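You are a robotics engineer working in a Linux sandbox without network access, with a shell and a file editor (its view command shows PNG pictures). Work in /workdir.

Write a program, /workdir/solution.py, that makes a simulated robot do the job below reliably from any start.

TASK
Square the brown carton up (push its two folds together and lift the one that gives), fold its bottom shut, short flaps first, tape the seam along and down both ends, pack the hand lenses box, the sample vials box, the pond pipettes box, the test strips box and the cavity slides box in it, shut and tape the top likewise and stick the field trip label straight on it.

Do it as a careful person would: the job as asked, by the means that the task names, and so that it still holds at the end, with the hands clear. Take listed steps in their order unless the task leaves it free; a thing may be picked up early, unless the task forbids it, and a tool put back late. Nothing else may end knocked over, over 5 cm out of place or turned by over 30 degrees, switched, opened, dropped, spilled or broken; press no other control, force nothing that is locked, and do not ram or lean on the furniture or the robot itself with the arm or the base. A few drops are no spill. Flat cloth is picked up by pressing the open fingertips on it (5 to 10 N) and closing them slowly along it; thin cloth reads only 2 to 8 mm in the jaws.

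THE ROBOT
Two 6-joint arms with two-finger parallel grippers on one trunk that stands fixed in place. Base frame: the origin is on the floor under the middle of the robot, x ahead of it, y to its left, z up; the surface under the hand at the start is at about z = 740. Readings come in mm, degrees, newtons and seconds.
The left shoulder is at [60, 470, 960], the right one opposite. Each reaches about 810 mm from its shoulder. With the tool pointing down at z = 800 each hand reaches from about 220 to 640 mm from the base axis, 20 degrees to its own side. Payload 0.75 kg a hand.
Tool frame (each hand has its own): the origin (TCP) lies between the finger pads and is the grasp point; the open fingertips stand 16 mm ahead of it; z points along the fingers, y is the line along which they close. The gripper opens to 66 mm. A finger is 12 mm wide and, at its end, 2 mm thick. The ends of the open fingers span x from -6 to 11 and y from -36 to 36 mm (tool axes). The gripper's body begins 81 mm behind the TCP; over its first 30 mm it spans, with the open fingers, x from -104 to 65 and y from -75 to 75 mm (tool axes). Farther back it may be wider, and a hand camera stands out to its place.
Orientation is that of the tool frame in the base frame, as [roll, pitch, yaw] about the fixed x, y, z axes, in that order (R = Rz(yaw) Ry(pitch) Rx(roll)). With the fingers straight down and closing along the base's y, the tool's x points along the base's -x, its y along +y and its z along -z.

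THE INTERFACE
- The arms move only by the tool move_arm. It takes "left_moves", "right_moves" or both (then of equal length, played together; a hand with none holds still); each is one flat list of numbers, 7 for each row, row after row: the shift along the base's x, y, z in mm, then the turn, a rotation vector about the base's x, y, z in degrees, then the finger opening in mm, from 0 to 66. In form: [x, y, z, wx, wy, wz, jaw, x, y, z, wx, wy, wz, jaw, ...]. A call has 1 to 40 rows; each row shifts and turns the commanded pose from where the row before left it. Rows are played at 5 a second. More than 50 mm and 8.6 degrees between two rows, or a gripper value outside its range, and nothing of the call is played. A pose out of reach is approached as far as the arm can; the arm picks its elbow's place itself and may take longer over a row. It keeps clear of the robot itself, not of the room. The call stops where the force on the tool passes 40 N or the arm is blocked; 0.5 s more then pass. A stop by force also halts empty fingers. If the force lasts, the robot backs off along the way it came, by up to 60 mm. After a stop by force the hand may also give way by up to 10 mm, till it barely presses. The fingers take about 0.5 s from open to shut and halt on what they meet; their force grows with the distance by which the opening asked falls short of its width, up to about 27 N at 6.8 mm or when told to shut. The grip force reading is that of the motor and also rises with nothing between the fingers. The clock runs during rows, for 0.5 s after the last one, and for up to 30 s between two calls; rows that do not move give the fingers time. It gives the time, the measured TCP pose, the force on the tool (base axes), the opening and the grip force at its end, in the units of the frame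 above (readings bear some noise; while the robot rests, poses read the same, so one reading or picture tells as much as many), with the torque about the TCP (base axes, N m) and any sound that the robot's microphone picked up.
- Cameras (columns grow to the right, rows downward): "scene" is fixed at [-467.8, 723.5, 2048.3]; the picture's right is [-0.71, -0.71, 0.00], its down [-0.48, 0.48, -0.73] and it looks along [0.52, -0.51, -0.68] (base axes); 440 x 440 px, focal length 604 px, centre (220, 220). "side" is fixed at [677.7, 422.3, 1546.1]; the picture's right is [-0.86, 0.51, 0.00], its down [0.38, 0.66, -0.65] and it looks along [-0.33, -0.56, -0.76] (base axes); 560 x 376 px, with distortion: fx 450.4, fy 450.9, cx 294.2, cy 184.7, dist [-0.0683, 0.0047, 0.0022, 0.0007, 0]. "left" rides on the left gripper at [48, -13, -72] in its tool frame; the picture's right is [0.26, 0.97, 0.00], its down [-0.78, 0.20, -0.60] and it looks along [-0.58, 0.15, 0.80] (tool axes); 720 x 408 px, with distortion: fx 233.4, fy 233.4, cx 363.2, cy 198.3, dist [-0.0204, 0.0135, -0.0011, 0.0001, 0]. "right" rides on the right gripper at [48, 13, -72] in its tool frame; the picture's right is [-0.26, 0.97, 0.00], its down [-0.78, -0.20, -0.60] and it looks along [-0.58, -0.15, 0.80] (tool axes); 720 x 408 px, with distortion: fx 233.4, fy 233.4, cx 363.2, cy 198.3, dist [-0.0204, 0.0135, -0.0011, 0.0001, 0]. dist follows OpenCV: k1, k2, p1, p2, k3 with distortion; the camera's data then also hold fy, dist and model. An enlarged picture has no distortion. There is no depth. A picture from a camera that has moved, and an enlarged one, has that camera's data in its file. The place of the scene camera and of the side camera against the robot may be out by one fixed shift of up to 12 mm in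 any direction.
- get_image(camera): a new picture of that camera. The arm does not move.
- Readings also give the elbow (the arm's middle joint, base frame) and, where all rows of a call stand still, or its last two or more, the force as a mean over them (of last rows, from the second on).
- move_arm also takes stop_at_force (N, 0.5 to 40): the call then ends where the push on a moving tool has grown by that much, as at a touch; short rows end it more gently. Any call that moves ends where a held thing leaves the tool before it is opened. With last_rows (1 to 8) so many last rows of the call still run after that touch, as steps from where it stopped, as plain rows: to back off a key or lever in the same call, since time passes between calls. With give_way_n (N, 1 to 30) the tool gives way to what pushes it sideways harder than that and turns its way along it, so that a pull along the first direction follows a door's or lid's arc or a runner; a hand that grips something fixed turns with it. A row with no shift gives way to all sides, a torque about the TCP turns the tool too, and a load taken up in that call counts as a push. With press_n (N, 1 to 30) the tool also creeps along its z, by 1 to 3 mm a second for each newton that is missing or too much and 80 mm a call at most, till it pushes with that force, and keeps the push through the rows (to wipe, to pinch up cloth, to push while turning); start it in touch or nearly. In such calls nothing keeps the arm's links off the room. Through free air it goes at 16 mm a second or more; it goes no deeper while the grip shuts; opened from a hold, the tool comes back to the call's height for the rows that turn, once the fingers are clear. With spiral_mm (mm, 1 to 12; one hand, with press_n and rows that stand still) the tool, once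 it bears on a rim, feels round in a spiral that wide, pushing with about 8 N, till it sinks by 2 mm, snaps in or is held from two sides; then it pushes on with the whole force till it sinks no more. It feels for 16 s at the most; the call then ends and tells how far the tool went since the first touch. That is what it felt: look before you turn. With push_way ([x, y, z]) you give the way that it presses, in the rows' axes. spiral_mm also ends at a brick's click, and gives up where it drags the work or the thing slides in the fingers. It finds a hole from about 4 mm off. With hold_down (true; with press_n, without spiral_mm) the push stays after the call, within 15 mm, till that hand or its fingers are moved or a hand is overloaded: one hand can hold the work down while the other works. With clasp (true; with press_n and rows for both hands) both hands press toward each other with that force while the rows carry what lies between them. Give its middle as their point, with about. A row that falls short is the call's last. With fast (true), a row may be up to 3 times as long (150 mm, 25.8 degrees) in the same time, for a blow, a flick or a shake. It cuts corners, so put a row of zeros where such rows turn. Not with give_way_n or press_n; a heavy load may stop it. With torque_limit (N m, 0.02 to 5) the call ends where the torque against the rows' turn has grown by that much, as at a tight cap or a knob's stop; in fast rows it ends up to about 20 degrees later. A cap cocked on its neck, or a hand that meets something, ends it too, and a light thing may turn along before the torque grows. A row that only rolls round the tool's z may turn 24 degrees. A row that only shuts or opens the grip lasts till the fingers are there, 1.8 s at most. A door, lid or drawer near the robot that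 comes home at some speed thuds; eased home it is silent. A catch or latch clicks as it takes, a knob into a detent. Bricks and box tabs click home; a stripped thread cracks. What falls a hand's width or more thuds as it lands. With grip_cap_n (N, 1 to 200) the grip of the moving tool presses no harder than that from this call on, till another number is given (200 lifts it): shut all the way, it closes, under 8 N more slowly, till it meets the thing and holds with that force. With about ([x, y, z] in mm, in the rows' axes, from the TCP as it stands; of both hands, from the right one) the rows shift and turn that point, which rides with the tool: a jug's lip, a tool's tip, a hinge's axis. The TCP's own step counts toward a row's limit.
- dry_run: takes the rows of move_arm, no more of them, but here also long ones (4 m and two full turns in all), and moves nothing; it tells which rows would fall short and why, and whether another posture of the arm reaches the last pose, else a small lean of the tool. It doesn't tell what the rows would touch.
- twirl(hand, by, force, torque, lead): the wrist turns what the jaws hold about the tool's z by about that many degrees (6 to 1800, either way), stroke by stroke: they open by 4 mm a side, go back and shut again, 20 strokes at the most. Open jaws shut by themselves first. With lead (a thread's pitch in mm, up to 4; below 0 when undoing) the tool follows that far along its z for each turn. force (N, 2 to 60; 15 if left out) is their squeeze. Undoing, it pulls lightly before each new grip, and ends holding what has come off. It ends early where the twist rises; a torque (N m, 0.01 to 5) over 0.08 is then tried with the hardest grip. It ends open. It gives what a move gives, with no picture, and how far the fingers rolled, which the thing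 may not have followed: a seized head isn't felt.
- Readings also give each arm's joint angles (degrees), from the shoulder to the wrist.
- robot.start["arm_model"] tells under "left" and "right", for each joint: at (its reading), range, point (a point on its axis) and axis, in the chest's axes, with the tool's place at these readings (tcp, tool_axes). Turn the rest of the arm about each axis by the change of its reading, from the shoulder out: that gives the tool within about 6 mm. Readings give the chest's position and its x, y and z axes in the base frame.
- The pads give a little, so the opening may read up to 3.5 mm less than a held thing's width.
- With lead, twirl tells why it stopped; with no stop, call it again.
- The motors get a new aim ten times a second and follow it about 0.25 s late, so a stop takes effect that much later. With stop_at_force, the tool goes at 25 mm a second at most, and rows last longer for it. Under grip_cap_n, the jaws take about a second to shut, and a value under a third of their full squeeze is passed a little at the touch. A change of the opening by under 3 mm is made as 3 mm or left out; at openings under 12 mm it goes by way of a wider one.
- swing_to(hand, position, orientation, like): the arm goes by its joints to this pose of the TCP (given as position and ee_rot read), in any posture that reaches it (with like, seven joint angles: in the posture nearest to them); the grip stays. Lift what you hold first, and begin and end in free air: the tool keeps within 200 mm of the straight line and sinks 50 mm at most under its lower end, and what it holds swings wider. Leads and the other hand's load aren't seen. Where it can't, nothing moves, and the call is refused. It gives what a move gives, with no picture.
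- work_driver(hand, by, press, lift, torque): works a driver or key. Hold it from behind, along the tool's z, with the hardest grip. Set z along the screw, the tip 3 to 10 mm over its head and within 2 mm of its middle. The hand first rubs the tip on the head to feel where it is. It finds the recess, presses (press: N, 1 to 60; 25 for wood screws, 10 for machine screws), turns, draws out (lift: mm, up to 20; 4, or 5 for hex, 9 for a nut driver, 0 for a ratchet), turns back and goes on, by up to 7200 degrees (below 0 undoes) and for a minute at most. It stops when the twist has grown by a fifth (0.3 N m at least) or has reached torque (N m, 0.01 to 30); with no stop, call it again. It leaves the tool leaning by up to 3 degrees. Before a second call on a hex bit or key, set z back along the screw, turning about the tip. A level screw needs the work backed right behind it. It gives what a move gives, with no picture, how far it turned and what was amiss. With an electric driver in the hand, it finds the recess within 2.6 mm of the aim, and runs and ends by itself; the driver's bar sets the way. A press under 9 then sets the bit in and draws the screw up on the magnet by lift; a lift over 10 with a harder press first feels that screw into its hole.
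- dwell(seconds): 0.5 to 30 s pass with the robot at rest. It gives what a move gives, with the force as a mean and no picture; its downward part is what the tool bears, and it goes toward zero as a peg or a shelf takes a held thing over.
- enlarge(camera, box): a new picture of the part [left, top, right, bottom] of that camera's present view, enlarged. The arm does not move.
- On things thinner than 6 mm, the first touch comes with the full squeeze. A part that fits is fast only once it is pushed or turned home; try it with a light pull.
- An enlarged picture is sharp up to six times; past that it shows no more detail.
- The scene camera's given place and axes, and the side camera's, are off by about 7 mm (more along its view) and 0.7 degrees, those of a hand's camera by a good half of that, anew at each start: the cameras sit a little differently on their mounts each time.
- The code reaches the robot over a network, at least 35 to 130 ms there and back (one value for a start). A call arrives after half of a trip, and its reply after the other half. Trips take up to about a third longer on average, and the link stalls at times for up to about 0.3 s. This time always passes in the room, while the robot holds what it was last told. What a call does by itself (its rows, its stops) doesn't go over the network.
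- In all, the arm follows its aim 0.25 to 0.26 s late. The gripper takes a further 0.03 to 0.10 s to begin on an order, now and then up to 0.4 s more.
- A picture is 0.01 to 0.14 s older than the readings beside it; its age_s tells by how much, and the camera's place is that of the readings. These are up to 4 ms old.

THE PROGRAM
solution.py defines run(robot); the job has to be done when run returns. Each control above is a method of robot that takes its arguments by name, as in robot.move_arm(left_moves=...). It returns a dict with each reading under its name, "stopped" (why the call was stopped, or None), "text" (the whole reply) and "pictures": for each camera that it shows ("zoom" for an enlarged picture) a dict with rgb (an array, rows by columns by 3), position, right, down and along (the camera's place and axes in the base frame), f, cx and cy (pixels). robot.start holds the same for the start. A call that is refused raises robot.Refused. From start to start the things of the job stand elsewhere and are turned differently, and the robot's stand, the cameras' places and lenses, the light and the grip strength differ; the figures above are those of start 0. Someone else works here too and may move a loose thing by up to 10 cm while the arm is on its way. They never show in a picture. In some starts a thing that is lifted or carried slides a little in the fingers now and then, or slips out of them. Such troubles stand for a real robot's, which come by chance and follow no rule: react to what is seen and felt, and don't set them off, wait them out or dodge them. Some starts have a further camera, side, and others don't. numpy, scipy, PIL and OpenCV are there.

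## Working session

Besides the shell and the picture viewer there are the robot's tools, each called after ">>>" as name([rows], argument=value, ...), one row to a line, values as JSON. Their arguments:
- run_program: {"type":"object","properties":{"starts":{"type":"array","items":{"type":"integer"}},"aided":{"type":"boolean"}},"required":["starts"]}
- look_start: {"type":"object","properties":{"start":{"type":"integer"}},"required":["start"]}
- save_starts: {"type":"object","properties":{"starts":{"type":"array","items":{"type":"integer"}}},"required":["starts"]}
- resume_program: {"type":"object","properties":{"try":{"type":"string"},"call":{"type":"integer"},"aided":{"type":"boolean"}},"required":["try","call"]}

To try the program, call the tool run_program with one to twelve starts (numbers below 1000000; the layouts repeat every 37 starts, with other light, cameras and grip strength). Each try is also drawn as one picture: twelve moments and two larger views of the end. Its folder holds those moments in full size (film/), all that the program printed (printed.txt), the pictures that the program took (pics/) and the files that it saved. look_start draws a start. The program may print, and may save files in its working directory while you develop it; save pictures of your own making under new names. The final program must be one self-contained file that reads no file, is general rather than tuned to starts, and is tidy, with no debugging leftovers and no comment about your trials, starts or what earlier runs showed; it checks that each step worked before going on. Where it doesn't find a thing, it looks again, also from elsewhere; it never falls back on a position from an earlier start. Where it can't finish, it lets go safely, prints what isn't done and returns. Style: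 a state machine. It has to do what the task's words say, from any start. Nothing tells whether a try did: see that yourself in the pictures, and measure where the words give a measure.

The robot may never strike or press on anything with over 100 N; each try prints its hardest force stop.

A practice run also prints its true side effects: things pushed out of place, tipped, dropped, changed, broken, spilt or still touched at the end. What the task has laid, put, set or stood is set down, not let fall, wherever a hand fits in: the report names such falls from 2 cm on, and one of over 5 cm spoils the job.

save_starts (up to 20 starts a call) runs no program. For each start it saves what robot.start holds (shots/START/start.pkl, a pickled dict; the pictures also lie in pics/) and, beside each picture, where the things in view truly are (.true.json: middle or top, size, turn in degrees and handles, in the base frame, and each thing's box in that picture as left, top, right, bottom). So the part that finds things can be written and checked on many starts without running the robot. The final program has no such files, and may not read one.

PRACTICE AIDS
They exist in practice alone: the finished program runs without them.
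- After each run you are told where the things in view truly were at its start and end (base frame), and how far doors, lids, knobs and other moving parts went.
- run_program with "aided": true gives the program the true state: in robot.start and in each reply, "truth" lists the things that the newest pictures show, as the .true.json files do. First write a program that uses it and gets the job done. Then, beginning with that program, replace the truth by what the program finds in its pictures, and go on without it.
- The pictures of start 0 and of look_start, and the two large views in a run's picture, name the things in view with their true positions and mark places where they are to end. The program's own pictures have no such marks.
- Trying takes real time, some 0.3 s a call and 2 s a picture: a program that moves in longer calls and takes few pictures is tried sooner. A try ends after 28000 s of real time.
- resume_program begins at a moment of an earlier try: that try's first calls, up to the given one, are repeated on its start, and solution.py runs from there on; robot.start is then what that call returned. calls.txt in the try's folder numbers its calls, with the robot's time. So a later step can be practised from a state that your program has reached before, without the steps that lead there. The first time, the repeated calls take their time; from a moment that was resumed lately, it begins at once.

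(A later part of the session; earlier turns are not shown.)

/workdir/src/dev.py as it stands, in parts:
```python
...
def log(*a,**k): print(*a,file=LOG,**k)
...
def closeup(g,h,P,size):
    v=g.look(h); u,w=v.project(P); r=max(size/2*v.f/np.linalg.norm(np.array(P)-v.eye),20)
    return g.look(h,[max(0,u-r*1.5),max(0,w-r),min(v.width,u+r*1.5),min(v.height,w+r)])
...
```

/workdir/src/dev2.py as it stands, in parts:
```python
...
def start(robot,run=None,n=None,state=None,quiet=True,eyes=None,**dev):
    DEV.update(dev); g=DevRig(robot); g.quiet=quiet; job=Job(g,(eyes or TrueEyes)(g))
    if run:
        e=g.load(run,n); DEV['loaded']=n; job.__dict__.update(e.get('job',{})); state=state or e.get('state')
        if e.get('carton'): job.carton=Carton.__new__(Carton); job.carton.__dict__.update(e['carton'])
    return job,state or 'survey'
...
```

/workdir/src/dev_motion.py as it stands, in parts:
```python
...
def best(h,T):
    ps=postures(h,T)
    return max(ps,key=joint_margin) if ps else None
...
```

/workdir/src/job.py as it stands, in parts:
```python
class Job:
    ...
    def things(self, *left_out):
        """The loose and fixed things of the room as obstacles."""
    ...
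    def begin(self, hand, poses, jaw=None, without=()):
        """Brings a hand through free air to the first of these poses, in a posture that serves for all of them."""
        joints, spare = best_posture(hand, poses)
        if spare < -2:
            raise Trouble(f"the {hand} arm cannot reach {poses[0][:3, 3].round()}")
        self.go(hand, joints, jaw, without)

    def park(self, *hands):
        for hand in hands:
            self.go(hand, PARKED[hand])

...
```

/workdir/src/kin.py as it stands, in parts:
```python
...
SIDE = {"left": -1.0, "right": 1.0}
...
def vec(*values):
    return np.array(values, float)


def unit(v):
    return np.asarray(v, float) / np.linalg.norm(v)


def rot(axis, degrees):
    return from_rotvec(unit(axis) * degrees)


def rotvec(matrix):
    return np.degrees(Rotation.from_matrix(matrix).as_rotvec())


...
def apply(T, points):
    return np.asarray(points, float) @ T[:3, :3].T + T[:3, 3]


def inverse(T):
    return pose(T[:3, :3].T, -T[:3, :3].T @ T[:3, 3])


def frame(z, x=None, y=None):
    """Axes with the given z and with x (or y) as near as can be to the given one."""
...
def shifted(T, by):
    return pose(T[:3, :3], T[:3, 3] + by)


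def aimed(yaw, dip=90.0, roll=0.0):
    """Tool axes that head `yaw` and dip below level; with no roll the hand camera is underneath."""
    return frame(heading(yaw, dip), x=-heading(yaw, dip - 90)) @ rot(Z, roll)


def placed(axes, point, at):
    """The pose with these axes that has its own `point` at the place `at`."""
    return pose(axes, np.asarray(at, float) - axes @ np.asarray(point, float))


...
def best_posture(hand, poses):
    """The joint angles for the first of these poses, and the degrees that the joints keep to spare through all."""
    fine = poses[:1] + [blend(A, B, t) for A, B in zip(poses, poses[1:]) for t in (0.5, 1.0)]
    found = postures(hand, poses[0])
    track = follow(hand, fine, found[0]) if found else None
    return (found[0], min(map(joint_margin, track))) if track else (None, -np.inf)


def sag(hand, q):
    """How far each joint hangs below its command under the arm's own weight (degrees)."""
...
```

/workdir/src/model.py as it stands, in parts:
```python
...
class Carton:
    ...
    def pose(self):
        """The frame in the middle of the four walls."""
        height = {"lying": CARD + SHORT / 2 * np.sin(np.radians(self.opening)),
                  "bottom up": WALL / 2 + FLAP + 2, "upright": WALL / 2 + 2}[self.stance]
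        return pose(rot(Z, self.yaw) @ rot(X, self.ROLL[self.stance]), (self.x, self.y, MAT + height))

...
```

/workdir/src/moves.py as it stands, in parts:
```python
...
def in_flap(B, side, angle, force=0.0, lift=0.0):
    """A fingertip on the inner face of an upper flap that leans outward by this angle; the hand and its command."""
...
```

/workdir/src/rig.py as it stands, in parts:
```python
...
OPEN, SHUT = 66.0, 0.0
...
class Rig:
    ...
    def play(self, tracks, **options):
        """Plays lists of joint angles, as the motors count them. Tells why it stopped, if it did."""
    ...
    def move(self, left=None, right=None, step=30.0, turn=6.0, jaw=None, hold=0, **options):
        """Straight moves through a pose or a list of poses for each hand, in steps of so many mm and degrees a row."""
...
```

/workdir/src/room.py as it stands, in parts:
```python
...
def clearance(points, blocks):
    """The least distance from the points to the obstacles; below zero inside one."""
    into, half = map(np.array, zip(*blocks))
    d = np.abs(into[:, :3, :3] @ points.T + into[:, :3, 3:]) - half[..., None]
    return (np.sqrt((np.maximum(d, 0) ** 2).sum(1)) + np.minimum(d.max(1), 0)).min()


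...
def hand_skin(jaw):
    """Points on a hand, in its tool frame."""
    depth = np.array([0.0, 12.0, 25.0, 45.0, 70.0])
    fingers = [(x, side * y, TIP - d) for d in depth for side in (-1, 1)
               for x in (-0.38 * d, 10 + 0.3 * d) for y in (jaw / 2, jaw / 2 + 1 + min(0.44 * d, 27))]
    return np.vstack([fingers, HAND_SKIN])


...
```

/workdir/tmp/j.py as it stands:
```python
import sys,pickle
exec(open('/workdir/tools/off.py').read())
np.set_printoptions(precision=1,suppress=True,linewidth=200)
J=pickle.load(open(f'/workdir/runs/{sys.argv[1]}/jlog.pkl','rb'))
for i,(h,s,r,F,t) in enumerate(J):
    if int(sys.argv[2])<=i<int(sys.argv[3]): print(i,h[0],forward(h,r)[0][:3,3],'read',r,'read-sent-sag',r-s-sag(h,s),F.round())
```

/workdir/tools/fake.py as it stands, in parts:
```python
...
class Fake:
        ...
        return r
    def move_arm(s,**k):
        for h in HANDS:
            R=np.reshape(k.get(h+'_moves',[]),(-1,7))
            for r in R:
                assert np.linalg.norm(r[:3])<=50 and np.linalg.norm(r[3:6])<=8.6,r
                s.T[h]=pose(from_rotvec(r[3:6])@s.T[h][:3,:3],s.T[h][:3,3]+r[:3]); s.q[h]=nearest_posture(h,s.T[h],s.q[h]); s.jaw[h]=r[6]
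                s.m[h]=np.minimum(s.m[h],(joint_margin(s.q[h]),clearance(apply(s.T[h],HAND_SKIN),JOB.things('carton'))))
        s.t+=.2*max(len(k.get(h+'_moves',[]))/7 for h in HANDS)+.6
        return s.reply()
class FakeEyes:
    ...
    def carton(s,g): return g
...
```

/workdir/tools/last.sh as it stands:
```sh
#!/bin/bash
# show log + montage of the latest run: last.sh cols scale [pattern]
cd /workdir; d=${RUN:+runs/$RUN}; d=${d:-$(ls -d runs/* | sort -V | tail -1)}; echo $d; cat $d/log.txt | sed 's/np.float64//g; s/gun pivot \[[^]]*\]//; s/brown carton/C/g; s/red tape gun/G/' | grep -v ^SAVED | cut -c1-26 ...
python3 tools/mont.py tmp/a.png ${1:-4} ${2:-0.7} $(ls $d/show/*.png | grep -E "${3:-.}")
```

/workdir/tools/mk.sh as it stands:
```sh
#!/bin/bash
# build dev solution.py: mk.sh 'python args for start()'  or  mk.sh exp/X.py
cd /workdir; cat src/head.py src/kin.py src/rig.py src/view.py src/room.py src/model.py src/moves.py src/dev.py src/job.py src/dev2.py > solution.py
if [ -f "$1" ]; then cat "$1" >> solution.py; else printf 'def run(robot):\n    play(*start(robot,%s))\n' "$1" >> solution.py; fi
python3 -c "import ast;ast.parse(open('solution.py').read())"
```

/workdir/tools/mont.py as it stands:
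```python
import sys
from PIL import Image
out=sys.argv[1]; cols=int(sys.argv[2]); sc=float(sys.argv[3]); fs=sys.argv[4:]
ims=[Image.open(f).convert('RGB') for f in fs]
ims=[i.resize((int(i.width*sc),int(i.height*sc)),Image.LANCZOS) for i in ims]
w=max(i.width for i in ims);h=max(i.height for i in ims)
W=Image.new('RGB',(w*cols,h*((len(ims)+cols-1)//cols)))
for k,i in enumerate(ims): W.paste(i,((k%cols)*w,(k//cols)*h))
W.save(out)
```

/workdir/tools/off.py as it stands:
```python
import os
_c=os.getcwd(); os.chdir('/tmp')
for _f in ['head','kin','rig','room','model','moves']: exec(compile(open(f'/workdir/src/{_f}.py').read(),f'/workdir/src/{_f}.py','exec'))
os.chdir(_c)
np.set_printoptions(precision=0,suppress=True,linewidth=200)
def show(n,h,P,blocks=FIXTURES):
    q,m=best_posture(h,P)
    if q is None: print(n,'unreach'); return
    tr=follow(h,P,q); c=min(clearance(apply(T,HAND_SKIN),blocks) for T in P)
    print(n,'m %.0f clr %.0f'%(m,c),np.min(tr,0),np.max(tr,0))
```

```bash
cd /workdir && python3 tmp/j.py 074_start8 0 75 | grep " l " | cut -c1-24,65-; echo; python3 tmp/j.py 077_start8 0 14 | cut -c1-24,65-; grep -n "joints allow" -r runs/074_start8/printed.txt | head -3; grep -n "SAVED\|==" runs/074_start8/log.txt | head
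```

```text
0 l [ 307.6  408.8 1082. 2. ] read-sent-sag [ 0.3  0.1  0.  -0.8 -0.6  0.2] [ 5. -2.  3.]
2 l [276.3  56.7 831.4] 8] read-sent-sag [ 0.2 -1.1  1.2 -0.3 -0.3  0.4] [-4.  7.  2.]
3 l [276.5  56.7 792.8]  ] read-sent-sag [ 0.1 -1.1  0.6 -0.4 -0.7  0.2] [ 1. -2.  3.]
4 l [276.5  58.5 790.7] 6] read-sent-sag [ 0.1 -1.1  1.4  0.  -1.2 -0.3] [-5.  8.  1.]
5 l [278.9  55.8 771.4] 4] read-sent-sag [ 0.  -1.   0.5 -0.1 -0.8 -0.2] [ 1. -2.  3.]
6 l [278.1  57.6 768.9] 4] read-sent-sag [ 0.  -0.8  0.7 -0.2 -0.8 -0.1] [-1.  2.  2.]
7 l [278.   58.9 827.2]  ] read-sent-sag [ 0.1  0.8  1.4 -0.3 -1.   0.2] [ 0.  0. -7.]
8 l [544.4 267.5 829.1] d-sent-sag [ 0.1 -0.7  0.8 -0.5 -0.1 -0.2] [-11.   4.   0.]
9 l [545.2 266.9 811.1] d-sent-sag [ 0.1 -1.   0.2 -0.5 -0.1 -0. ] [1. 0. 3.]
10 l [542.7 266.8 805.9]ad-sent-sag [ 0.1 -0.6  0.8 -0.5 -0.1  0. ] [-11.   5.   0.]
11 l [543.9 266.6 770.4]ad-sent-sag [ 0.  -1.1  0.2 -0.2  0.2 -0. ] [-6.  2.  8.]
12 l [544.5 266.7 767.2]ad-sent-sag [ 0.  -0.9  0.6 -0.2 -0.7  0.1] [-1.  1.  2.]
13 l [545.2 267.9 827.1]ad-sent-sag [-0.1  1.   0.8 -0.2 -0.5 -0.4] [ 1.  1. -5.]
14 l [300.4  23.1 855.6].5] read-sent-sag [-0.4  0.9 -0.1 -0.9  0.4 -0.3] [ 6. -6. -8.]
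16 l [300.6 -16.3 829.4].1] read-sent-sag [-0.1 -0.4  0.4 -0.6  0.2  0.1] [-4.  5.  4.]
18 l [295.5 -29.4 831.7].7] read-sent-sag [-1.8 -0.5  1.2 -1.   0.6 -0.5] [-8. 20.  7.]
20 l [310.9 -35.7 847.7]4 -152.3] read-sent-sag [-2.7  0.2  0.8  0.8  0.1 -0.6] [ 5.  7. -2.]
22 l [308.1 -35.4 812.3]8 -155.7] read-sent-sag [-2.6 -0.6  1.7  0.7 -0.4 -0.4] [-4. 16.  6.]
24 l [309.3 -35.  802.3]9 -156.9] read-sent-sag [-2.8 -0.8  1.8  0.7 -0.1 -0.4] [-5. 19.  9.]
26 l [305.3 -24.8 796. ]1 -158.1] read-sent-sag [-0.1  0.4  0.3  0.4  0.1 -0.9] [ 5. -5. -5.]
28 l [308.   19.1 825.2]2 -158.7] read-sent-sag [-0.2  0.7  0.3  0.7 -0.  -0.7] [ 4. -5. -7.]
30 l [311.6 -74.6 944.4].2] read-sent-sag [-0.2 -1.3  1.7 -0.4 -0.7 -0.4] [-6. 12. -2.]
32 l [310.9  -8.  863.9].3] read-sent-sag [ 0.4 -0.4  0.2 -0.4 -0.7  0.4] [  4. -10.   2.]
34 l [309.7 -27.7 882.9].8] read-sent-sag [-0.  -1.1  1.5 -0.5 -1.1  0. ] [-4. 10.  0.]
36 l [309.9 -35.1 954.3].2] read-sent-sag [ 0.   0.5  1.6 -0.4 -0.8 -0.2] [ 1. -1. -5.]
38 l [ 256.7 -128.   951 25.5] read-sent-sag [ 0.1 -1.2  1.5 -0.4 -0.1  0. ] [-4. 12. -1.]
40 l [ 203.  -125.7  862 42.3] read-sent-sag [-1.8 -1.7 -0.1 -1.3 -0.3  0.4] [ 4. -4. 10.]
42 l [ 210.6 -125.   887 36. ] read-sent-sag [ 0.1  0.4  1.8 -0.8 -0.6  0.5] [-0. -1. -6.]
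44 l [ 218.8 -125.1  960 30.7] read-sent-sag [ 0.2  0.1  2.5 -0.9 -1.1  0.7] [ 1. -1. -5.]
46 l [549.8 269.6 826.9]ad-sent-sag [-0.3 -1.4  2.1 -0.4 -1.1 -0.5] [-14.   6.   1.]
47 l [551.1 268.3 790.8]ad-sent-sag [-0.3 -1.2  0.6 -0.2 -0.4 -0.2] [ 3. -1.  2.]
48 l [548.7 265.5 786.7]ad-sent-sag [-0.3 -1.2  1.5 -0.2 -1.  -0.4] [-14.   6.   3.]
49 l [549.6 265.1 768.9]ad-sent-sag [-0.2 -1.1  0.5 -0.2 -0.2 -0.4] [ 1. -1.  3.]
50 l [548.4 265.9 764.6]ad-sent-sag [-0.2 -0.7  0.5 -0.3 -0.3 -0.5] [ 1. -1.  1.]
51 l [547.6 266.2 821.7]ad-sent-sag [-0.1  0.9  1.6 -0.4 -0.8 -0.3] [ 3. -1. -7.]
52 l [290.4  69.6 826. ].3] read-sent-sag [-0.5  0.8  0.3  0.5  0.4 -1.3] [  6. -10.  -6.]
53 l [290.3  69.4 806.8].6] read-sent-sag [-0.5 -0.7  0.2  0.7  0.5 -1.4] [ 1. -1.  2.]
54 l [291.6  69.6 806.5].7] read-sent-sag [-0.9 -0.7  0.8  1.   0.4 -1.8] [-3.  6.  1.]
55 l [290.9  67.9 769. ].8] read-sent-sag [-0.4 -1.2  0.2  0.2  0.2 -0.5] [-0.  2. 11.]
56 l [291.1  68.3 768.9].1] read-sent-sag [-0.3 -1.2  0.3 -0.3  0.2 -0.1] [-0.  0. -0.]
57 l [290.1  68.4 828.5].3] read-sent-sag [-0.3  0.6  0.9  0.6  0.1 -1.3] [-0.  0. -5.]
58 l [290.3  68.4 829. ].8] read-sent-sag [-0.2  0.5  0.9  0.5  0.1 -0.8] [ 2. -2. -4.]
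59 l [290.3  72.7 791. ].7] read-sent-sag [-0.  -1.   0.4  0.2  0.1 -0.7] [ 1. -2.  3.]
60 l [290.2  73.2 787.5]. ] read-sent-sag [-0.3 -0.8  0.8  0.6  0.2 -1.2] [-4.  7.  2.]
61 l [290.9  71.3 769. ].5] read-sent-sag [-0.3 -0.8  0.3  0.7  0.2 -1.3] [ 2. -2.  4.]
62 l [289.7  73.3 767.6].5] read-sent-sag [-0.3 -0.8  0.5  0.6  0.3 -1.3] [-3.  5.  4.]
63 l [289.8  72.5 826.3].5] read-sent-sag [-0.3  0.9  0.7  1.1  0.2 -1.6] [-0.  0. -7.]
64 l [291.   69.8 828.8].3] read-sent-sag [-0.5 -0.6  1.1  0.8 -0.  -1.3] [-3.  6. -1.]
65 l [291.1  67.9 808.8].6] read-sent-sag [-0.3 -0.9  0.   0.1  0.4 -0.5] [-0. -2.  3.]
66 l [290.7  68.7 806. ].5] read-sent-sag [-0.6 -0.6  0.3  0.5  0.6 -1.2] [-4.  6.  0.]
67 l [290.4  68.7 767.4].7] read-sent-sag [-0.4 -1.   0.3  0.3  0.1 -0.6] [1. 1. 8.]
68 l [290.6  69.  767.4]. ] read-sent-sag [-0.3 -1.   0.3 -0.1  0.2 -0.3] [ 0.  0. -0.]
69 l [289.9  67.3 827.1].3] read-sent-sag [-0.2  0.8  0.7  0.8 -0.1 -1.3] [ 0. -1. -6.]
70 l [290.   67.4 827.5].6] read-sent-sag [-0.2  0.8  0.7  0.8  0.  -1. ] [ 1. -2. -5.]
71 l [290.1  68.1 789.4].4] read-sent-sag [-0.4 -0.7  0.   0.3  0.2 -0.6] [ 1. -2.  4.]
72 l [288.5  67.8 788.6].8] read-sent-sag [-0.4 -0.4  0.3  0.6  0.5 -0.9] [-4.  7.  2.]
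73 l [288.2  67.2 767.4].9] read-sent-sag [-0.2 -0.7  0.1  0.3  0.  -0.6] [ 1. -2.  3.]
74 l [288.1  68.4 765.8].4] read-sent-sag [-0.3 -0.5  0.1  0.5  0.2 -1.1] [ 1. -1.  5.]

0 l [543.7 270.  828.4] d-sent-sag [-0.1 -1.   0.9 -0.5 -0.7  0.1] [-6.  3.  2.]
1 l [546.2 269.  793.7] d-sent-sag [-0.1 -0.8 -0.1 -0.6  0.3  0.3] [ 1. -0.  3.]
2 l [546.  266.8 792.2] d-sent-sag [-0.3 -0.9  0.3 -0.6 -0.1  0.3] [-1.  1.  4.]
3 l [545.1 266.1 771.6] d-sent-sag [-0.2 -0.9  0.1 -0.3 -0.  -0.1] [ 2. -1.  3.]
4 l [544.4 266.7 770.5] d-sent-sag [-0.2 -0.9  0.3 -0.3 -0.1 -0.1] [ 1. -0.  4.]
5 l [543.2 267.5 824.8] d-sent-sag [-0.2  1.1  1.2 -0.2 -0.6 -0.2] [ 1. -0. -7.]
6 l [289.6  63.  828.1] 6] read-sent-sag [-0.1  0.8  0.4  0.3 -0.  -0.8] [  6. -11.  -5.]
7 l [290.   63.1 809.9] 6] read-sent-sag [-0.2 -0.9  0.4  0.3  0.1 -0.8] [ 1. -2.  2.]
8 l [290.8  63.8 808.5] 9] read-sent-sag [-0.3 -0.8  1.1  0.6 -0.  -1.2] [-4.  9. -0.]
9 l [291.3  63.9 769.2] 1] read-sent-sag [-0.3 -1.   0.4  0.2  0.1 -0.3] [-0. -1.  7.]
10 l [291.4  63.7 767.3].9] read-sent-sag [-0.3 -0.8  0.5  0.3 -0.4 -0.6] [ 2. -2.  3.]
11 l [291.3  62.6 830.6].7] read-sent-sag [-0.2  0.7  0.8  0.6 -0.1 -0.8] [ 0.  0. -6.]
12 l [ 308.2  411.5 1083  1.8] read-sent-sag [-0.2  0.4 -0.4 -0.5  0.  -0.1] [ 5. -2.  3.]
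13 r [293.1  61.6 833.5].4] read-sent-sag [-0.  -0.1 -1.  -0.1  0.9 -0.5] [ -8. -17.  -1.]
1:== turn_upright 172
10:== splay_flaps 202
11:SAVED 202
18:== pack_boxes 220
19:SAVED 220
23:== pack_boxes 233
24:SAVED 233
28:== pack_boxes 246
29:SAVED 246
33:== pack_boxes 259
```

```bash
cd /workdir && cat > exp/f12.py <<'E'
def run(robot):
    job,_=start(robot,'074_start8',202,quiet=False); g=job.rig; a=g.left; B=job.carton.rim
    log(a.sent,a.read_joints,a.told[:3,3])
    old=g.call
    def call(name,**k):
        r=old(name,**k); log(np.reshape(k.get('left_moves',[]),(-1,7))[:,:6]); log(r['text'][:1500]); return r
    g.call=call
    job.begin('left',[in_flap(B,'left',-28,0,60),in_flap(B,'left',50)],SHUT)
    log(a.read_joints-a.sent-sag('left',a.sent))
E
tools/mk.sh exp/f12.py
```

```text
(no output)
```

>>> resume_program(try="074_start8", call=202)

```text
start 8: the program ran to its end; ended at 337 s after 1 calls; force stops 0; side effects: none; picture: runs/079_start8/film.png
truly, at the start (base frame, mm): brown carton middle [390.0, -133.0, 743.0], turned -90.0 degrees; hand lenses box middle [283.0, 62.0, 756.0], turned -134.0 degrees; brown carton inside top [350.0, -133.0, 815.0], turned -90.0 degrees; sample vials box middle [438.0, 75.0, 757.0], turned 179.0 degrees; pond pipettes box middle [421.0, 240.0, 754.0], turned -88.0 degrees; test strips box middle [286.0, 250.0, 753.0], turned -109.0 degrees; cavity slides box middle [590.0, 115.0, 751.0], turned 120.0 degrees; field trip label middle [598.0, -108.0, 815.0], turned -90.0 degrees; brown carton back wall middle [390.0, -273.0, 752.0], turned to 178.0 degrees (shut 90.0, open 0.0); brown carton back top flap middle [471.0, -273.0, 752.0], turned to 0.0 degrees (shut 90.0, open 0.0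); brown carton front top flap middle [471.0, -133.0, 743.0], turned to 0.0 degrees (shut 90.0, open 0.0); brown carton left wall middle [390.0, -98.0, 750.0], turned to 2.0 degrees (shut 90.0, open 0.0); brown carton back bottom flap middle [309.0, -273.0, 752.0], turned to 0.0 degrees (shut 90.0, open 0.0); brown carton left top flap middle [467.0, -98.0, 750.0], turned to 0.0 degrees (shut 90.0, open 0.0); brown carton front bottom flap middle [309.0, -133.0, 743.0], turned to 0.0 degrees (shut 90.0, open 0.0); brown carton left bottom flap middle [313.0, -98.0, 750.0], turned to 0.0 degrees (shut 90.0, open 0.0)
truly, at the end (base frame, mm): brown carton middle [392.0, -161.0, 789.0], turned -93.0 degrees; hand lenses box middle [270.0, 88.0, 756.0], turned -128.0 degrees; brown carton inside top [321.0, -158.0, 749.0], turned -93.0 degrees; sample vials box middle [438.0, 75.0, 757.0], turned 179.0 degrees; pond pipettes box middle [421.0, 240.0, 754.0], turned -88.0 degrees; test strips box middle [286.0, 250.0, 753.0], turned -109.0 degrees; cavity slides box middle [590.0, 115.0, 751.0], turned 120.0 degrees; field trip label middle [598.0, -108.0, 815.0], turned -90.0 degrees; brown carton left top flap middle [325.0, -54.0, 866.0], turned to 0.0 degrees (shut 90.0, open 0.0); brown carton right top flap middle [316.0, -268.0, 866.0], turned to -0.0 degrees (shut 90.0, open 0.0); brown carton right wall middle [315.0, -268.0, 789.0], turned to 87.4 degrees (shut 90.0, open 0.0); brown carton back top flap middle [249.0, -161.0, 870.0], turned to 1.1 degrees (shut 90.0, open 0.0); brown carton right bottom flap middle [316.0, -232.0, 747.0], turned to 89.9 degrees (shut 90.0, open 0.0); brown carton front top flap middle [392.0, -161.0, 870.0], turned to 0.0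 degrees (shut 90.0, open 0.0); brown carton left wall middle [325.0, -54.0, 789.0], turned to 87.4 degrees (shut 90.0, open 0.0); brown carton back wall middle [249.0, -161.0, 789.0], turned to 92.6 degrees (shut 90.0, open 0.0)
truly, parts that move: brown carton back wall turns from 90 (shut) to 0 (open) degrees: 178 at the start, 92.6 to 178 on the way, 92.6 at the end; brown carton back top flap turns from 90 (shut) to 0 (open) degrees: 0 at the start, 0 to 1.1 on the way, 1.1 at the end; brown carton front top flap turns from 90 (shut) to 0 (open) degrees: 0 at the start, 0 to 0 on the way, 0 at the end; brown carton left wall turns from 90 (shut) to 0 (open) degrees: 2 at the start, 2 to 87.4 on the way, 87.4 at the end; brown carton back bottom flap turns from 90 (shut) to 0 (open) degrees: 0 at the start, 0 to 0 on the way, 0 at the end; brown carton left top flap turns from 90 (shut) to 0 (open) degrees: 0 at the start, 0 to 0 on the way, 0 at the end; brown carton front bottom flap turns from 90 (shut) to 0 (open) degrees: 0 at the start, 0 to 0 on the way, 0 at the end; brown carton left bottom flap turns from 90 (shut) to 0 (open) degrees: 0 at the start, 0 to 89.9 on the way, 89.9 at the end
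```

```bash
cd /workdir && cat $(ls -d runs/* | sort -V | tail -1)/log.txt | cut -c1-400
```

```text
[  45.4   39.1  114.9  124.8   60.3 -158. ] [  45.3   40.6  115.4  125.4   60.2 -158.7] [309.1  14.1 840.2]
203 t337 l p[311.7 -68.9 933.5] e[ -0.9   5.3 -16. ] F[-5. 10.  0.] w0.0 
[[  4.4  -4.5  29.3  -2.3  -0.4   0.4]
 [  3.2  -3.2  29.7  -2.3  -0.7   0.3]
 [  2.   -1.9  29.8  -2.3  -0.7   0.2]
 [-15.1 -15.   11.    0.9   1.7  -5.4]
 [-14.4  -9.4   6.4   2.    1.8  -4.8]
 [-13.5  -7.6   5.4   2.6   1.5  -4.3]
 [-11.8  -5.9   4.4   3.2   1.1  -3.7]
 [ -9.9  -4.6   3.5   3.6   0.6  -3.1]
 [ -7.8  -3.7   3.    4.    0.1  -2.4]
 [ -5.5  -2.9   2.7   4.2  -0.4  -1.6]
 [ -3.1  -2.4   2.7   4.3  -0.8  -0.8]
 [ -0.7  -2.2   3.3   4.2  -1.3  -0. ]
 [  1.5  -2.2   4.    4.   -1.7   0.8]
 [  3.8  -2.2   5.3   3.7  -2.    1.6]
 [  5.7  -2.4   6.8   3.3  -2.4   2.3]
 [  7.4  -2.6   8.7   2.7  -2.6   3. ]
 [  8.8  -2.8  10.8   2.1  -2.8   3.6]
 [ 10.   -2.9  13.2   1.4  -3.    4.2]
 [ 10.6  -2.9  15.8   0.6  -3.    4.7]
 [ 11.   -2.6  18.4  -0.2  -3.1   5. ]
 [ 10.9  -2.2  21.2  -1.   -3.1   5.3]
 [  1.9  -3.9 -25.1   2.2   1.1   0. ]
 [  1.5  -2.9 -25.2   2.2   1.1   0. ]
 [  1.2  -2.5 -34.9   3.    1.5  -0. ]
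 [  0.3  -0.6 -35.    3.    1.5  -0. ]]
time_s: 336.7
left_position: [309.5, -72.5, 930.7]
left_ee_rot: [178.2, 24.8, 98.7]
left_force: [-4.6, 9.7, 0.3]
left_torque: [0.1, 0.06, -0.01]
left_grip_width: 0.0
left_gripper_force: 26.3
left_joint angles: [63.4, 35.1, 0.0, 66.3, 6.9, 54.6, -20.3]
left_elbow: [159.1, 271.9, 1171.0]
right_position: [332.4, -342.6, 835.2]
right_ee_rot: [-177.5, 78.4, -89.8]
right_force: [0.6, 0.5, -6.9]
right_torque: [-0.18, -0.02, -0.09]
right_grip_width: 55.7
right_gripper_force: 0.0
right_joint angles: [-14.4, 35.1, 0.0, 135.0, 76.1, 80.5, -170.7]
right_elbow: [274.0, -525.0, 1171.0]
left joints allow a turn about the tool's z of: [150.0, -190.0]
chest position: [-0.0, -0.2, 960.0]
chest axes: [[1.0, 0.0, 0.0], [0.0, 1.0, 0.0], [0.0, 0.0, 1.0]]
[-0.4 -1.1  3.9  0.9 -2.6 -1.5]
```

```bash
cd /workdir && sed -n '165,225p' runs/074_start8/calls.txt | tr '\n' ';' | sed 's/move_arm/m/g'; echo; head -3 runs/074_start8/calls.txt; sed -n '1,20p' runs/074_start8/log.txt | cut -c1-200; sed -n '200,206p' runs/078_start8/calls.txt; head -12 runs/078_start8/log.txt | grep box
```

```text
165 255.5 s m;166 255.5 s enlarge;167 260.9 s m;168 262.7 s m;169 264.1 s m;170 267.7 s m;171 267.7 s get_image;172 268.2 s enlarge;173 274.5 s m;174 279.1 s m;175 283.5 s m;176 283.5 s get_image;177 284.5 s m;178 285.3 s m;179 286.7 s m;180 289.4 s m;181 291.0 s m;182 295.2 s m;183 296.2 s m;184 297.0 s m;185 299.0 s m;186 300.2 s m;187 301.6 s m;188 301.6 s enlarge;189 301.7 s enlarge;190 306.6 s m;191 311.3 s m;192 312.5 s m;193 314.9 s m;194 323.5 s m;195 324.7 s m;196 324.8 s enlarge;197 324.8 s enlarge;198 326.4 s m;199 328.2 s m;200 329.2 s m;201 329.3 s enlarge;202 329.3 s enlarge;203 335.0 s m;204 339.7 s m;205 343.9 s m;206 343.9 s enlarge;207 344.0 s enlarge;208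 345.4 s m;209 346.6 s m;210 346.6 s enlarge;211 346.7 s enlarge;212 348.5 s m;213 356.4 s m;214 360.8 s m;215 360.9 s enlarge;216 360.9 s enlarge;217 362.6 s m;218 363.7 s m;219 363.8 s enlarge;220 363.9 s enlarge;221 370.3 s m;222 370.4 s get_image;223 371.4 s m;224 372.2 s m;225 373.6 s m;
1 3.2 s move_arm
2 3.2 s get_image
3 3.3 s get_image
== turn_upright 172
   box hand lenses [283.0, 62.0, 756.0] -134.0 0 was [283.  62. 756.]
   width hand lenses 51.2 9.7
   put [2.5 0.6 1.4]
   TRUTH {'brown carton': ([250.0, -153.0, 858.0], -88.0, 90), 'red tape gun': ([445.0, -518.0, 769.0], 9.0, 0)} Bb=90 Fb=90 Lt=0 Lw=87 Rb=90 Rt=-0 Rw=87
   CARTON bottom up [ 322.  -153.9  -88.3] open 87.4 res [1.1 0.8 1. ] dz -0.7
   TRUTH {'brown carton': ([386.0, -156.0, 797.0], -92.0, 90)} Bb=90 Bw=93 Fb=90 Lb=90 Lt=0 Lw=87 Rb=90 Rt=-0 Rw=87
   TRUTH {'brown carton': ([384.0, -157.0, 789.0], -91.0, 90)} Bt=1 Bw=93 Ft=-0 Lb=90 Lt=0 Lw=87 Rb=90 Rt=-0 Rw=87
   CARTON upright [ 312.  -159.   -90.7] open 87.4 res [0.3 1.  1. ] dz 0.6
== splay_flaps 202
SAVED 202
   TRUTH {'brown carton': ([384.0, -153.0, 789.0], -91.0, 90)} Bt=1 Bw=93 Ft=-0 Lb=90 Lt=-72 Lw=87 Rb=90 Rt=-76 Rw=87
   TRUTH {'brown carton': ([385.0, -153.0, 789.0], -91.0, 90)} Bt=1 Bw=93 Ft=-0 Lb=90 Lt=-35 Lw=87 Rb=90 Rt=-37 Rw=87
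   CARTON upright [ 312.7 -155.1  -90.8] open 87.4 res [0.5 1.1 1.4] dz 0.7
   TRUTH {'brown carton': ([387.0, -149.0, 789.0], -90.0, 90)} Bb=90 Bt=-76 Bw=93 Fb=90 Ft=-100 Lb=90 Lt=-35 Lw=87
   TRUTH {'brown carton': ([385.0, -150.0, 789.0], -91.0, 90)} Bb=90 Bt=-38 Bw=93 Fb=90 Ft=-52 Lt=-35 Lw=87 Rt=-37
   CARTON upright [ 312.8 -152.3  -90.9] open 87.4 res [1.2 0.5 1.4] dz 0.7
== pack_boxes 220
SAVED 220
   box hand lenses [540.0, 270.0, 756.0] -23.0 0 was [540. 270. 756.]
200 331.0 s move_arm
201 331.0 s enlarge
202 331.1 s enlarge
203 336.8 s move_arm
204 340.4 s move_arm
205 344.6 s move_arm
206 344.7 s enlarge
== pack_boxes 220
   box hand lenses [270.0, 88.0, 756.0] -128.0 0 was [540. 270. 756.]
   box hand lenses [273.0, 56.0, 756.0] -80.0 0 was [270.  80. 756.]
```

```bash
cd /workdir && paste <(head -203 runs/074_start8/calls.txt) <(head -203 runs/078_start8/calls.txt) <(head -203 runs/077_start8/calls.txt) | awk '{d=$6-$2; if (d-last>0.15||last-d>0.15) print; last=d}'; ls runs/074_start8 runs/078_start8
```

```text
181 291.0 s move_arm	181 292.1 s move_arm	181 291.0 s move_arm
186 300.2 s move_arm	186 301.9 s move_arm	186 300.2 s move_arm
190 306.6 s move_arm	190 308.5 s move_arm	190 306.6 s move_arm
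runs/074_start8:
calls.txt
film
film.png
jlog.pkl
log.txt
pics
printed.txt
show
solution.py
state_202.pkl
state_220.pkl
state_233.pkl
state_246.pkl
state_259.pkl
state_272.pkl
state_284.pkl
state_297.pkl
state_310.pkl
state_322.pkl
state_335.pkl
state_348.pkl
state_361.pkl
state_374.pkl
state_387.pkl
state_400.pkl
state_413.pkl
state_426.pkl
state_439.pkl
state_452.pkl
state_465.pkl
state_478.pkl
state_491.pkl
state_504.pkl
state_517.pkl
state_530.pkl
state_543.pkl
state_556.pkl
state_569.pkl
state_582.pkl
state_595.pkl
state_608.pkl
state_621.pkl
state_634.pkl
state_647.pkl
state_660.pkl

runs/078_start8:
calls.txt
film
film.png
jlog.pkl
log.txt
pics
printed.txt
show
solution.py
state_220.pkl
state_249.pkl
```

```bash
cd /workdir
cat > exp/f13.py <<'E'
def run(robot):
    job,_=start(robot,'077_start8',377,quiet=False,goon=1); g=job.rig; L=job.label; a=g.left
    def eye(h,e,at,size,roll=0):
        d=unit(np.array(at)-e); A=frame(d,x=Z if roll else -Z)@inverse(pose(frame(vec(-.58,-.15*SIDE[h],.8),x=X)))[:3,:3]
        job.begin(h,[placed(A,(48,13*SIDE[h],-72),e)],OPEN); closeup(g,h,np.array(at,float),size)
    eye('right',vec(540,-330,1000),(789,-398,890),300,1)
    eye('left',vec(480,20,850),L[:3,3],130,1)
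    job.park('right')
    T=pose(aimed(0),(400,250,800)); job.begin('left',[T],SHUT)
    def probe(name):
        g.move(left=[shifted(T,vec(30,20,40)),T],hold=1); log(name,a.pose[:3,3]-T[:3,3],rotvec(a.pose[:3,:3]@T[:3,:3].T))
    probe('0')
    g.move(left=shifted(T,-70*Z),step=8,stop_at_force=8); log('after stop',a.pose[:3,3])
    g.play({'left':[a.sent]*2}); log('still',a.pose[:3,3])
    probe('1')
    g.move(left=shifted(T,-150*Z),step=8); log('after hard stop',a.pose[:3,3])
    g.play({'left':[a.sent]*2}); log('still',a.pose[:3,3])
    probe('2')
E
tools/mk.sh exp/f13.py
```

```text
(no output)
```

>>> resume_program(try="077_start8", call=377)

```text
start 8: the program crashed; ended at 629 s after 3 calls; force stops 0; side effects: none; picture: runs/080_start8/film.png
truly, at the start (base frame, mm): brown carton middle [390.0, -133.0, 743.0], turned -90.0 degrees; hand lenses box middle [283.0, 62.0, 756.0], turned -134.0 degrees; brown carton inside top [350.0, -133.0, 815.0], turned -90.0 degrees; sample vials box middle [438.0, 75.0, 757.0], turned 179.0 degrees; pond pipettes box middle [421.0, 240.0, 754.0], turned -88.0 degrees; test strips box middle [286.0, 250.0, 753.0], turned -109.0 degrees; cavity slides box middle [590.0, 115.0, 751.0], turned 120.0 degrees; field trip label middle [598.0, -108.0, 815.0], turned -90.0 degrees; brown carton back wall middle [390.0, -273.0, 752.0], turned to 178.0 degrees (shut 90.0, open 0.0); brown carton back top flap middle [471.0, -273.0, 752.0], turned to 0.0 degrees (shut 90.0, open 0.0); brown carton front top flap middle [471.0, -133.0, 743.0], turned to 0.0 degrees (shut 90.0, open 0.0); brown carton left wall middle [390.0, -98.0, 750.0], turned to 2.0 degrees (shut 90.0, open 0.0); brown carton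 back bottom flap middle [309.0, -273.0, 752.0], turned to 0.0 degrees (shut 90.0, open 0.0); brown carton left top flap middle [467.0, -98.0, 750.0], turned to 0.0 degrees (shut 90.0, open 0.0); brown carton front bottom flap middle [309.0, -133.0, 743.0], turned to 0.0 degrees (shut 90.0, open 0.0); brown carton left bottom flap middle [313.0, -98.0, 750.0], turned to 0.0 degrees (shut 90.0, open 0.0)
truly, at the end (base frame, mm): brown carton middle [385.0, -157.0, 789.0], turned -94.0 degrees; hand lenses box middle [316.0, -95.0, 765.0], turned -1.0 degrees; brown carton inside top [314.0, -153.0, 749.0], turned -94.0 degrees; sample vials box middle [363.0, 16.0, 758.0], turned -128.0 degrees; pond pipettes box middle [313.0, -214.0, 763.0], turned 178.0 degrees; test strips box middle [323.0, -93.0, 794.0], turned 178.0 degrees; cavity slides box middle [337.0, -156.0, 756.0], turned 11.0 degrees; field trip label middle [598.0, -108.0, 815.0], turned -90.0 degrees; carton leaflet middle [789.0, -398.0, 873.0], turned -90.0 degrees; red tape gun middle [445.0, -518.0, 769.0], turned 9.0 degrees; brown carton front top flap middle [413.0, -159.0, 857.0], turned to -51.3 degrees (shut 90.0, open 0.0); label feeder middle [631.0, -108.0, 777.0], turned -90.0 degrees; brown carton right top flap middle [307.0, -284.0, 859.0], turned to -37.0 degrees (shut 90.0, open 0.0); brown carton right wall middle [307.0, -262.0, 789.0], turned to 87.4 degrees (shut 90.0, open 0.0); brown carton right bottom flap middle [308.0, -227.0, 747.0], turned to 89.8 degrees (shut 90.0, open 0.0); brown carton front bottom flap middle [350.0, -155.0, 743.0], turned to 90.1 degrees (shut 90.0, open 0.0)
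truly, parts that move: brown carton back wall turns from 90 (shut) to 0 (open) degrees: 178 at the start, 92.6 to 178 on the way, 92.6 at the end; brown carton back top flap turns from 90 (shut) to 0 (open) degrees: 0 at the start, -37.6 to 0 on the way, -37.4 at the end; brown carton front top flap turns from 90 (shut) to 0 (open) degrees: 0 at the start, -51.5 to 0 on the way, -51.3 at the end; brown carton left wall turns from 90 (shut) to 0 (open) degrees: 2 at the start, 2 to 87.4 on the way, 87.4 at the end; brown carton back bottom flap turns from 90 (shut) to 0 (open) degrees: 0 at the start, 0 to 90.2 on the way, 90.1 at the end; brown carton left top flap turns from 90 (shut) to 0 (open) degrees: 0 at the start, -36.4 to 0 on the way, -35.3 at the end; brown carton front bottom flap turns from 90 (shut) to 0 (open) degrees: 0 at the start, 0 to 90.2 on the way, 90.1 at the end; brown carton left bottom flap turns from 90 (shut) to 0 (open) degrees: 0 at the start, 0 to 89.9 on the way, 89.8 at the end
Traceback (most recent call last):
  File "solution.py", line 1357, in run
    eye('left',vec(480,20,850),L[:3,3],130,1)
    ~~~^^^^^^^^^^^^^^^^^^^^^^^^^^^^^^^^^^^^^^
  File "solution.py", line 1355, in eye
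    job.begin(h,[placed(A,(48,13*SIDE[h],-72),e)],OPEN); closeup(g,h,np.array(at,float),size)
    ~~~~~~~~~^^^^^^^^^^^^^^^^^^^^^^^^^^^^^^^^^^^^^^^^^^
  File "solution.py", line 902, in begin
    raise Trouble(f"the {hand} arm cannot reach {poses[0][:3, 3].round()}")
<run_path>.Trouble: the left arm cannot reach [539. -43. 836.]
```

```bash
cd /workdir && tools/last.sh 2 1
```

```text
runs/080_start8
378 t628 r p[ 619.3 -351.6  965.4] e[ 0.6  0.4 -3.4] F[-7. -4.  4.] w66.1 
    job.begin(h,[placed(A,(48,13*SIDE[h],-72),e)],OPEN); closeup(g,h,np.array(at,float),size)
    ~~~~~~~~~^^^^^^^^^^^^^^^^^^^^^^^^^^^^^^^^^^^^^^^^^^
  File "solution.py", line 902, in begin
    raise Trouble(f"the {hand} arm cannot reach {poses[0][:3, 3].round()}")
<run_path>.Trouble: the left arm cannot reach [539. -43. 836.]
```

View /workdir/tmp/a.png

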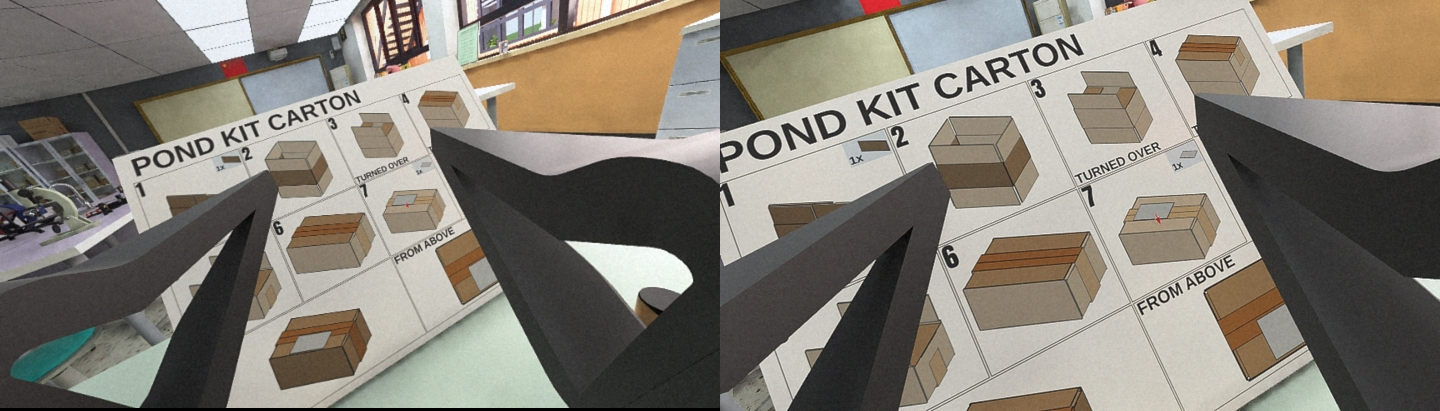

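```bash
cd /workdir && cat > exp/f13.py <<'E'
def run(robot):
    job,_=start(robot,'057_start8',37,quiet=False,goon=1); g=job.rig; L=job.label; a=g.left
    def eye(h,e,at,size):
        d=unit(np.array(at)-e); best=[]
        for roll in range(0,360,20):
            A=frame(d,x=Z)@rot(Z,roll)@frame(vec(-.58,-.15*SIDE[h],.8),x=X).T@rot(Y,8); T=placed(A,(48,13*SIDE[h],-72),e)
            if clearance(apply(T,hand_skin(66)),job.things())>12: best.append((best_posture(h,[T])[1],roll,T))
        job.begin(h,[max(best)[2]],OPEN); closeup(g,h,np.array(at,float),size)
    eye('right',vec(570,-500,950),(770,-510,810),110)
    eye('right',vec(490,-220,870),L[:3,3]-10*Z,130)
    job.park('right')
    T=pose(aimed(0),(470,370,800)); job.begin('left',[T],SHUT)
    def probe(name):
        g.move(left=[shifted(T,vec(30,20,40)),T],hold=1); log(name,a.pose[:3,3]-T[:3,3],rotvec(a.pose[:3,:3]@T[:3,:3].T))
    probe('0')
    g.move(left=shifted(T,-70*Z),step=8,stop_at_force=8); log('after stop',a.pose[:3,3])
    g.play({'left':[a.sent]*2}); log('still',a.pose[:3,3])
    probe('1')
    g.move(left=shifted(T,-130*Z),step=8); log('after hard stop',a.pose[:3,3])
    g.play({'left':[a.sent]*2}); log('still',a.pose[:3,3])
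    probe('2')
E
tools/mk.sh exp/f13.py
```

```text
(no output)
```

>>> resume_program(try="057_start8", call=37)

```text
start 8: the program ran to its end; ended at 76 s after 15 calls; force stops 1, the hardest at 60 N; side effects: none; picture: runs/081_start8/film.png
truly, at the start (base frame, mm): brown carton middle [390.0, -133.0, 743.0], turned -90.0 degrees; hand lenses box middle [283.0, 62.0, 756.0], turned -134.0 degrees; brown carton inside top [350.0, -133.0, 815.0], turned -90.0 degrees; sample vials box middle [438.0, 75.0, 757.0], turned 179.0 degrees; pond pipettes box middle [421.0, 240.0, 754.0], turned -88.0 degrees; test strips box middle [286.0, 250.0, 753.0], turned -109.0 degrees; cavity slides box middle [590.0, 115.0, 751.0], turned 120.0 degrees; field trip label middle [598.0, -108.0, 815.0], turned -90.0 degrees; brown carton back wall middle [390.0, -273.0, 752.0], turned to 178.0 degrees (shut 90.0, open 0.0); brown carton back top flap middle [471.0, -273.0, 752.0], turned to 0.0 degrees (shut 90.0, open 0.0); brown carton front top flap middle [471.0, -133.0, 743.0], turned to 0.0 degrees (shut 90.0, open 0.0); brown carton left wall middle [390.0, -98.0, 750.0], turned to 2.0 degrees (shut 90.0, open 0.0); brown carton back bottom flap middle [309.0, -273.0, 752.0], turned to 0.0 degrees (shut 90.0, open 0.0); brown carton left top flap middle [467.0, -98.0, 750.0], turned to 0.0 degrees (shut 90.0, open 0.0); brown carton front bottom flap middle [309.0, -133.0, 743.0], turned to 0.0 degrees (shut 90.0, open 0.0); brown carton left bottom flap middle [313.0, -98.0, 750.0], turned to 0.0 degrees (shut 90.0, open 0.0)
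truly, at the end (base frame, mm): brown carton middle [390.0, -133.0, 743.0], turned -90.0 degrees; hand lenses box middle [283.0, 62.0, 756.0], turned -134.0 degrees; brown carton inside top [350.0, -133.0, 815.0], turned -90.0 degrees; sample vials box middle [438.0, 75.0, 757.0], turned 179.0 degrees; pond pipettes box middle [421.0, 240.0, 754.0], turned -88.0 degrees; test strips box middle [286.0, 250.0, 753.0], turned -109.0 degrees; cavity slides box middle [590.0, 115.0, 751.0], turned 120.0 degrees; field trip label middle [598.0, -108.0, 815.0], turned -90.0 degrees; red tape gun middle [439.0, -519.0, 769.0], turned 10.0 degrees; brown carton right wall middle [390.0, -308.0, 746.0], turned to 2.0 degrees (shut 90.0, open 0.0); brown carton back bottom flap middle [309.0, -273.0, 752.0], turned to 0.0 degrees (shut 90.0, open 0.0); brown carton back wall middle [390.0, -273.0, 752.0], turned to 178.0 degrees (shut 90.0, open 0.0); brown carton right top flap middle [467.0, -308.0, 746.0], turned to -0.0 degrees (shut 90.0, open 0.0); brown carton back top flap middle [471.0, -273.0, 752.0], turned to 0.0 degrees (shut 90.0, open 0.0)
truly, parts that move: brown carton back wall turns from 90 (shut) to 0 (open) degrees: 178 at the start, 178 to 178 on the way, 178 at the end; brown carton back top flap turns from 90 (shut) to 0 (open) degrees: 0 at the start, 0 to 0 on the way, 0 at the end; brown carton front top flap turns from 90 (shut) to 0 (open) degrees: 0 at the start, 0 to 0 on the way, 0 at the end; brown carton left wall turns from 90 (shut) to 0 (open) degrees: 2 at the start, 2 to 2 on the way, 2 at the end; brown carton back bottom flap turns from 90 (shut) to 0 (open) degrees: 0 at the start, 0 to 0 on the way, 0 at the end; brown carton left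 top flap turns from 90 (shut) to 0 (open) degrees: 0 at the start, 0 to 0 on the way, 0 at the end; brown carton front bottom flap turns from 90 (shut) to 0 (open) degrees: 0 at the start, 0 to 0 on the way, 0 at the end; brown carton left bottom flap turns from 90 (shut) to 0 (open) degrees: 0 at the start, 0 to 0 on the way, 0 at the end
```

```bash
cd /workdir && tools/last.sh 2 1
```

```text
runs/081_start8
38 t54 r p[ 637.9 -517.7  900.8] e[-2.5  1.2 -0.8] F[-9. -2.  2.] w66.1 
41 t57 r p[ 545.3 -167.8  822.6] e[ 1.4  1.7 -0.4] F[ 5.  2. -4.] w66.1 
44 t61 r p[ 311.3 -491.9 1084.7] e[0.1 0.  2. ] F[ 5. -0.  2.] w66.1 
45 t64 l p[468. 373. 797.] e[-2.  3. -3.] F[-7.  1.  2.] w0.0 
46 t65 l p[469.6 370.6 798.8] e[-0.4  0.6 -1.2] F[ 2. -1.  3.] w0.0 
0 [-0.4  0.6 -1.2] [ 0.4  0.3 -0.2]
47 t68 l p[469.3 371.1 758.3] e[-0.7  1.1 28.3] F[-1.  1.  2.] w0.0 stopped in row 7 (left hand): the force on the tool changed by as much as was asked; the commanded pose now lies on the row's line, as far along as the tool got
after stop [469.3 371.1 758.3]
48 t69 l p[469.3 371.1 758.3] e[ 0. -0.  0.] F[-2. -0.  0.] w0.0 
still [469.3 371.1 758.3]
49 t70 l p[469.  370.  797.5] e[-1.   0.  -2.5] F[1. 0. 4.] w0.0 
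1 [-1.   0.  -2.5] [-0.1 -0.1  0.3]
50 t73 l p[467.5 370.5 758.3] e[-2.5  0.5 88.3] F[1. 0. 3.] w0.0 stopped in row 9 (left hand): the force on the tool passed its limit at 60 N (the readings are from after the stop); the commanded pose is now the measured one
after hard stop [467.5 370.5 758.3]
51 t74 l p[467.5 370.4 758.3] e[ 0.  -0.1  0. ] F[-0. -1.  1.] w0.0 
still [467.5 370.4 758.3]
52 t76 l p[470.  369.9 799.6] e[ 0.  -0.1 -0.4] F[ 2. -0.  3.] w0.0 
2 [ 0.  -0.1 -0.4] [ 0.4 -0.2 -0.2]
```

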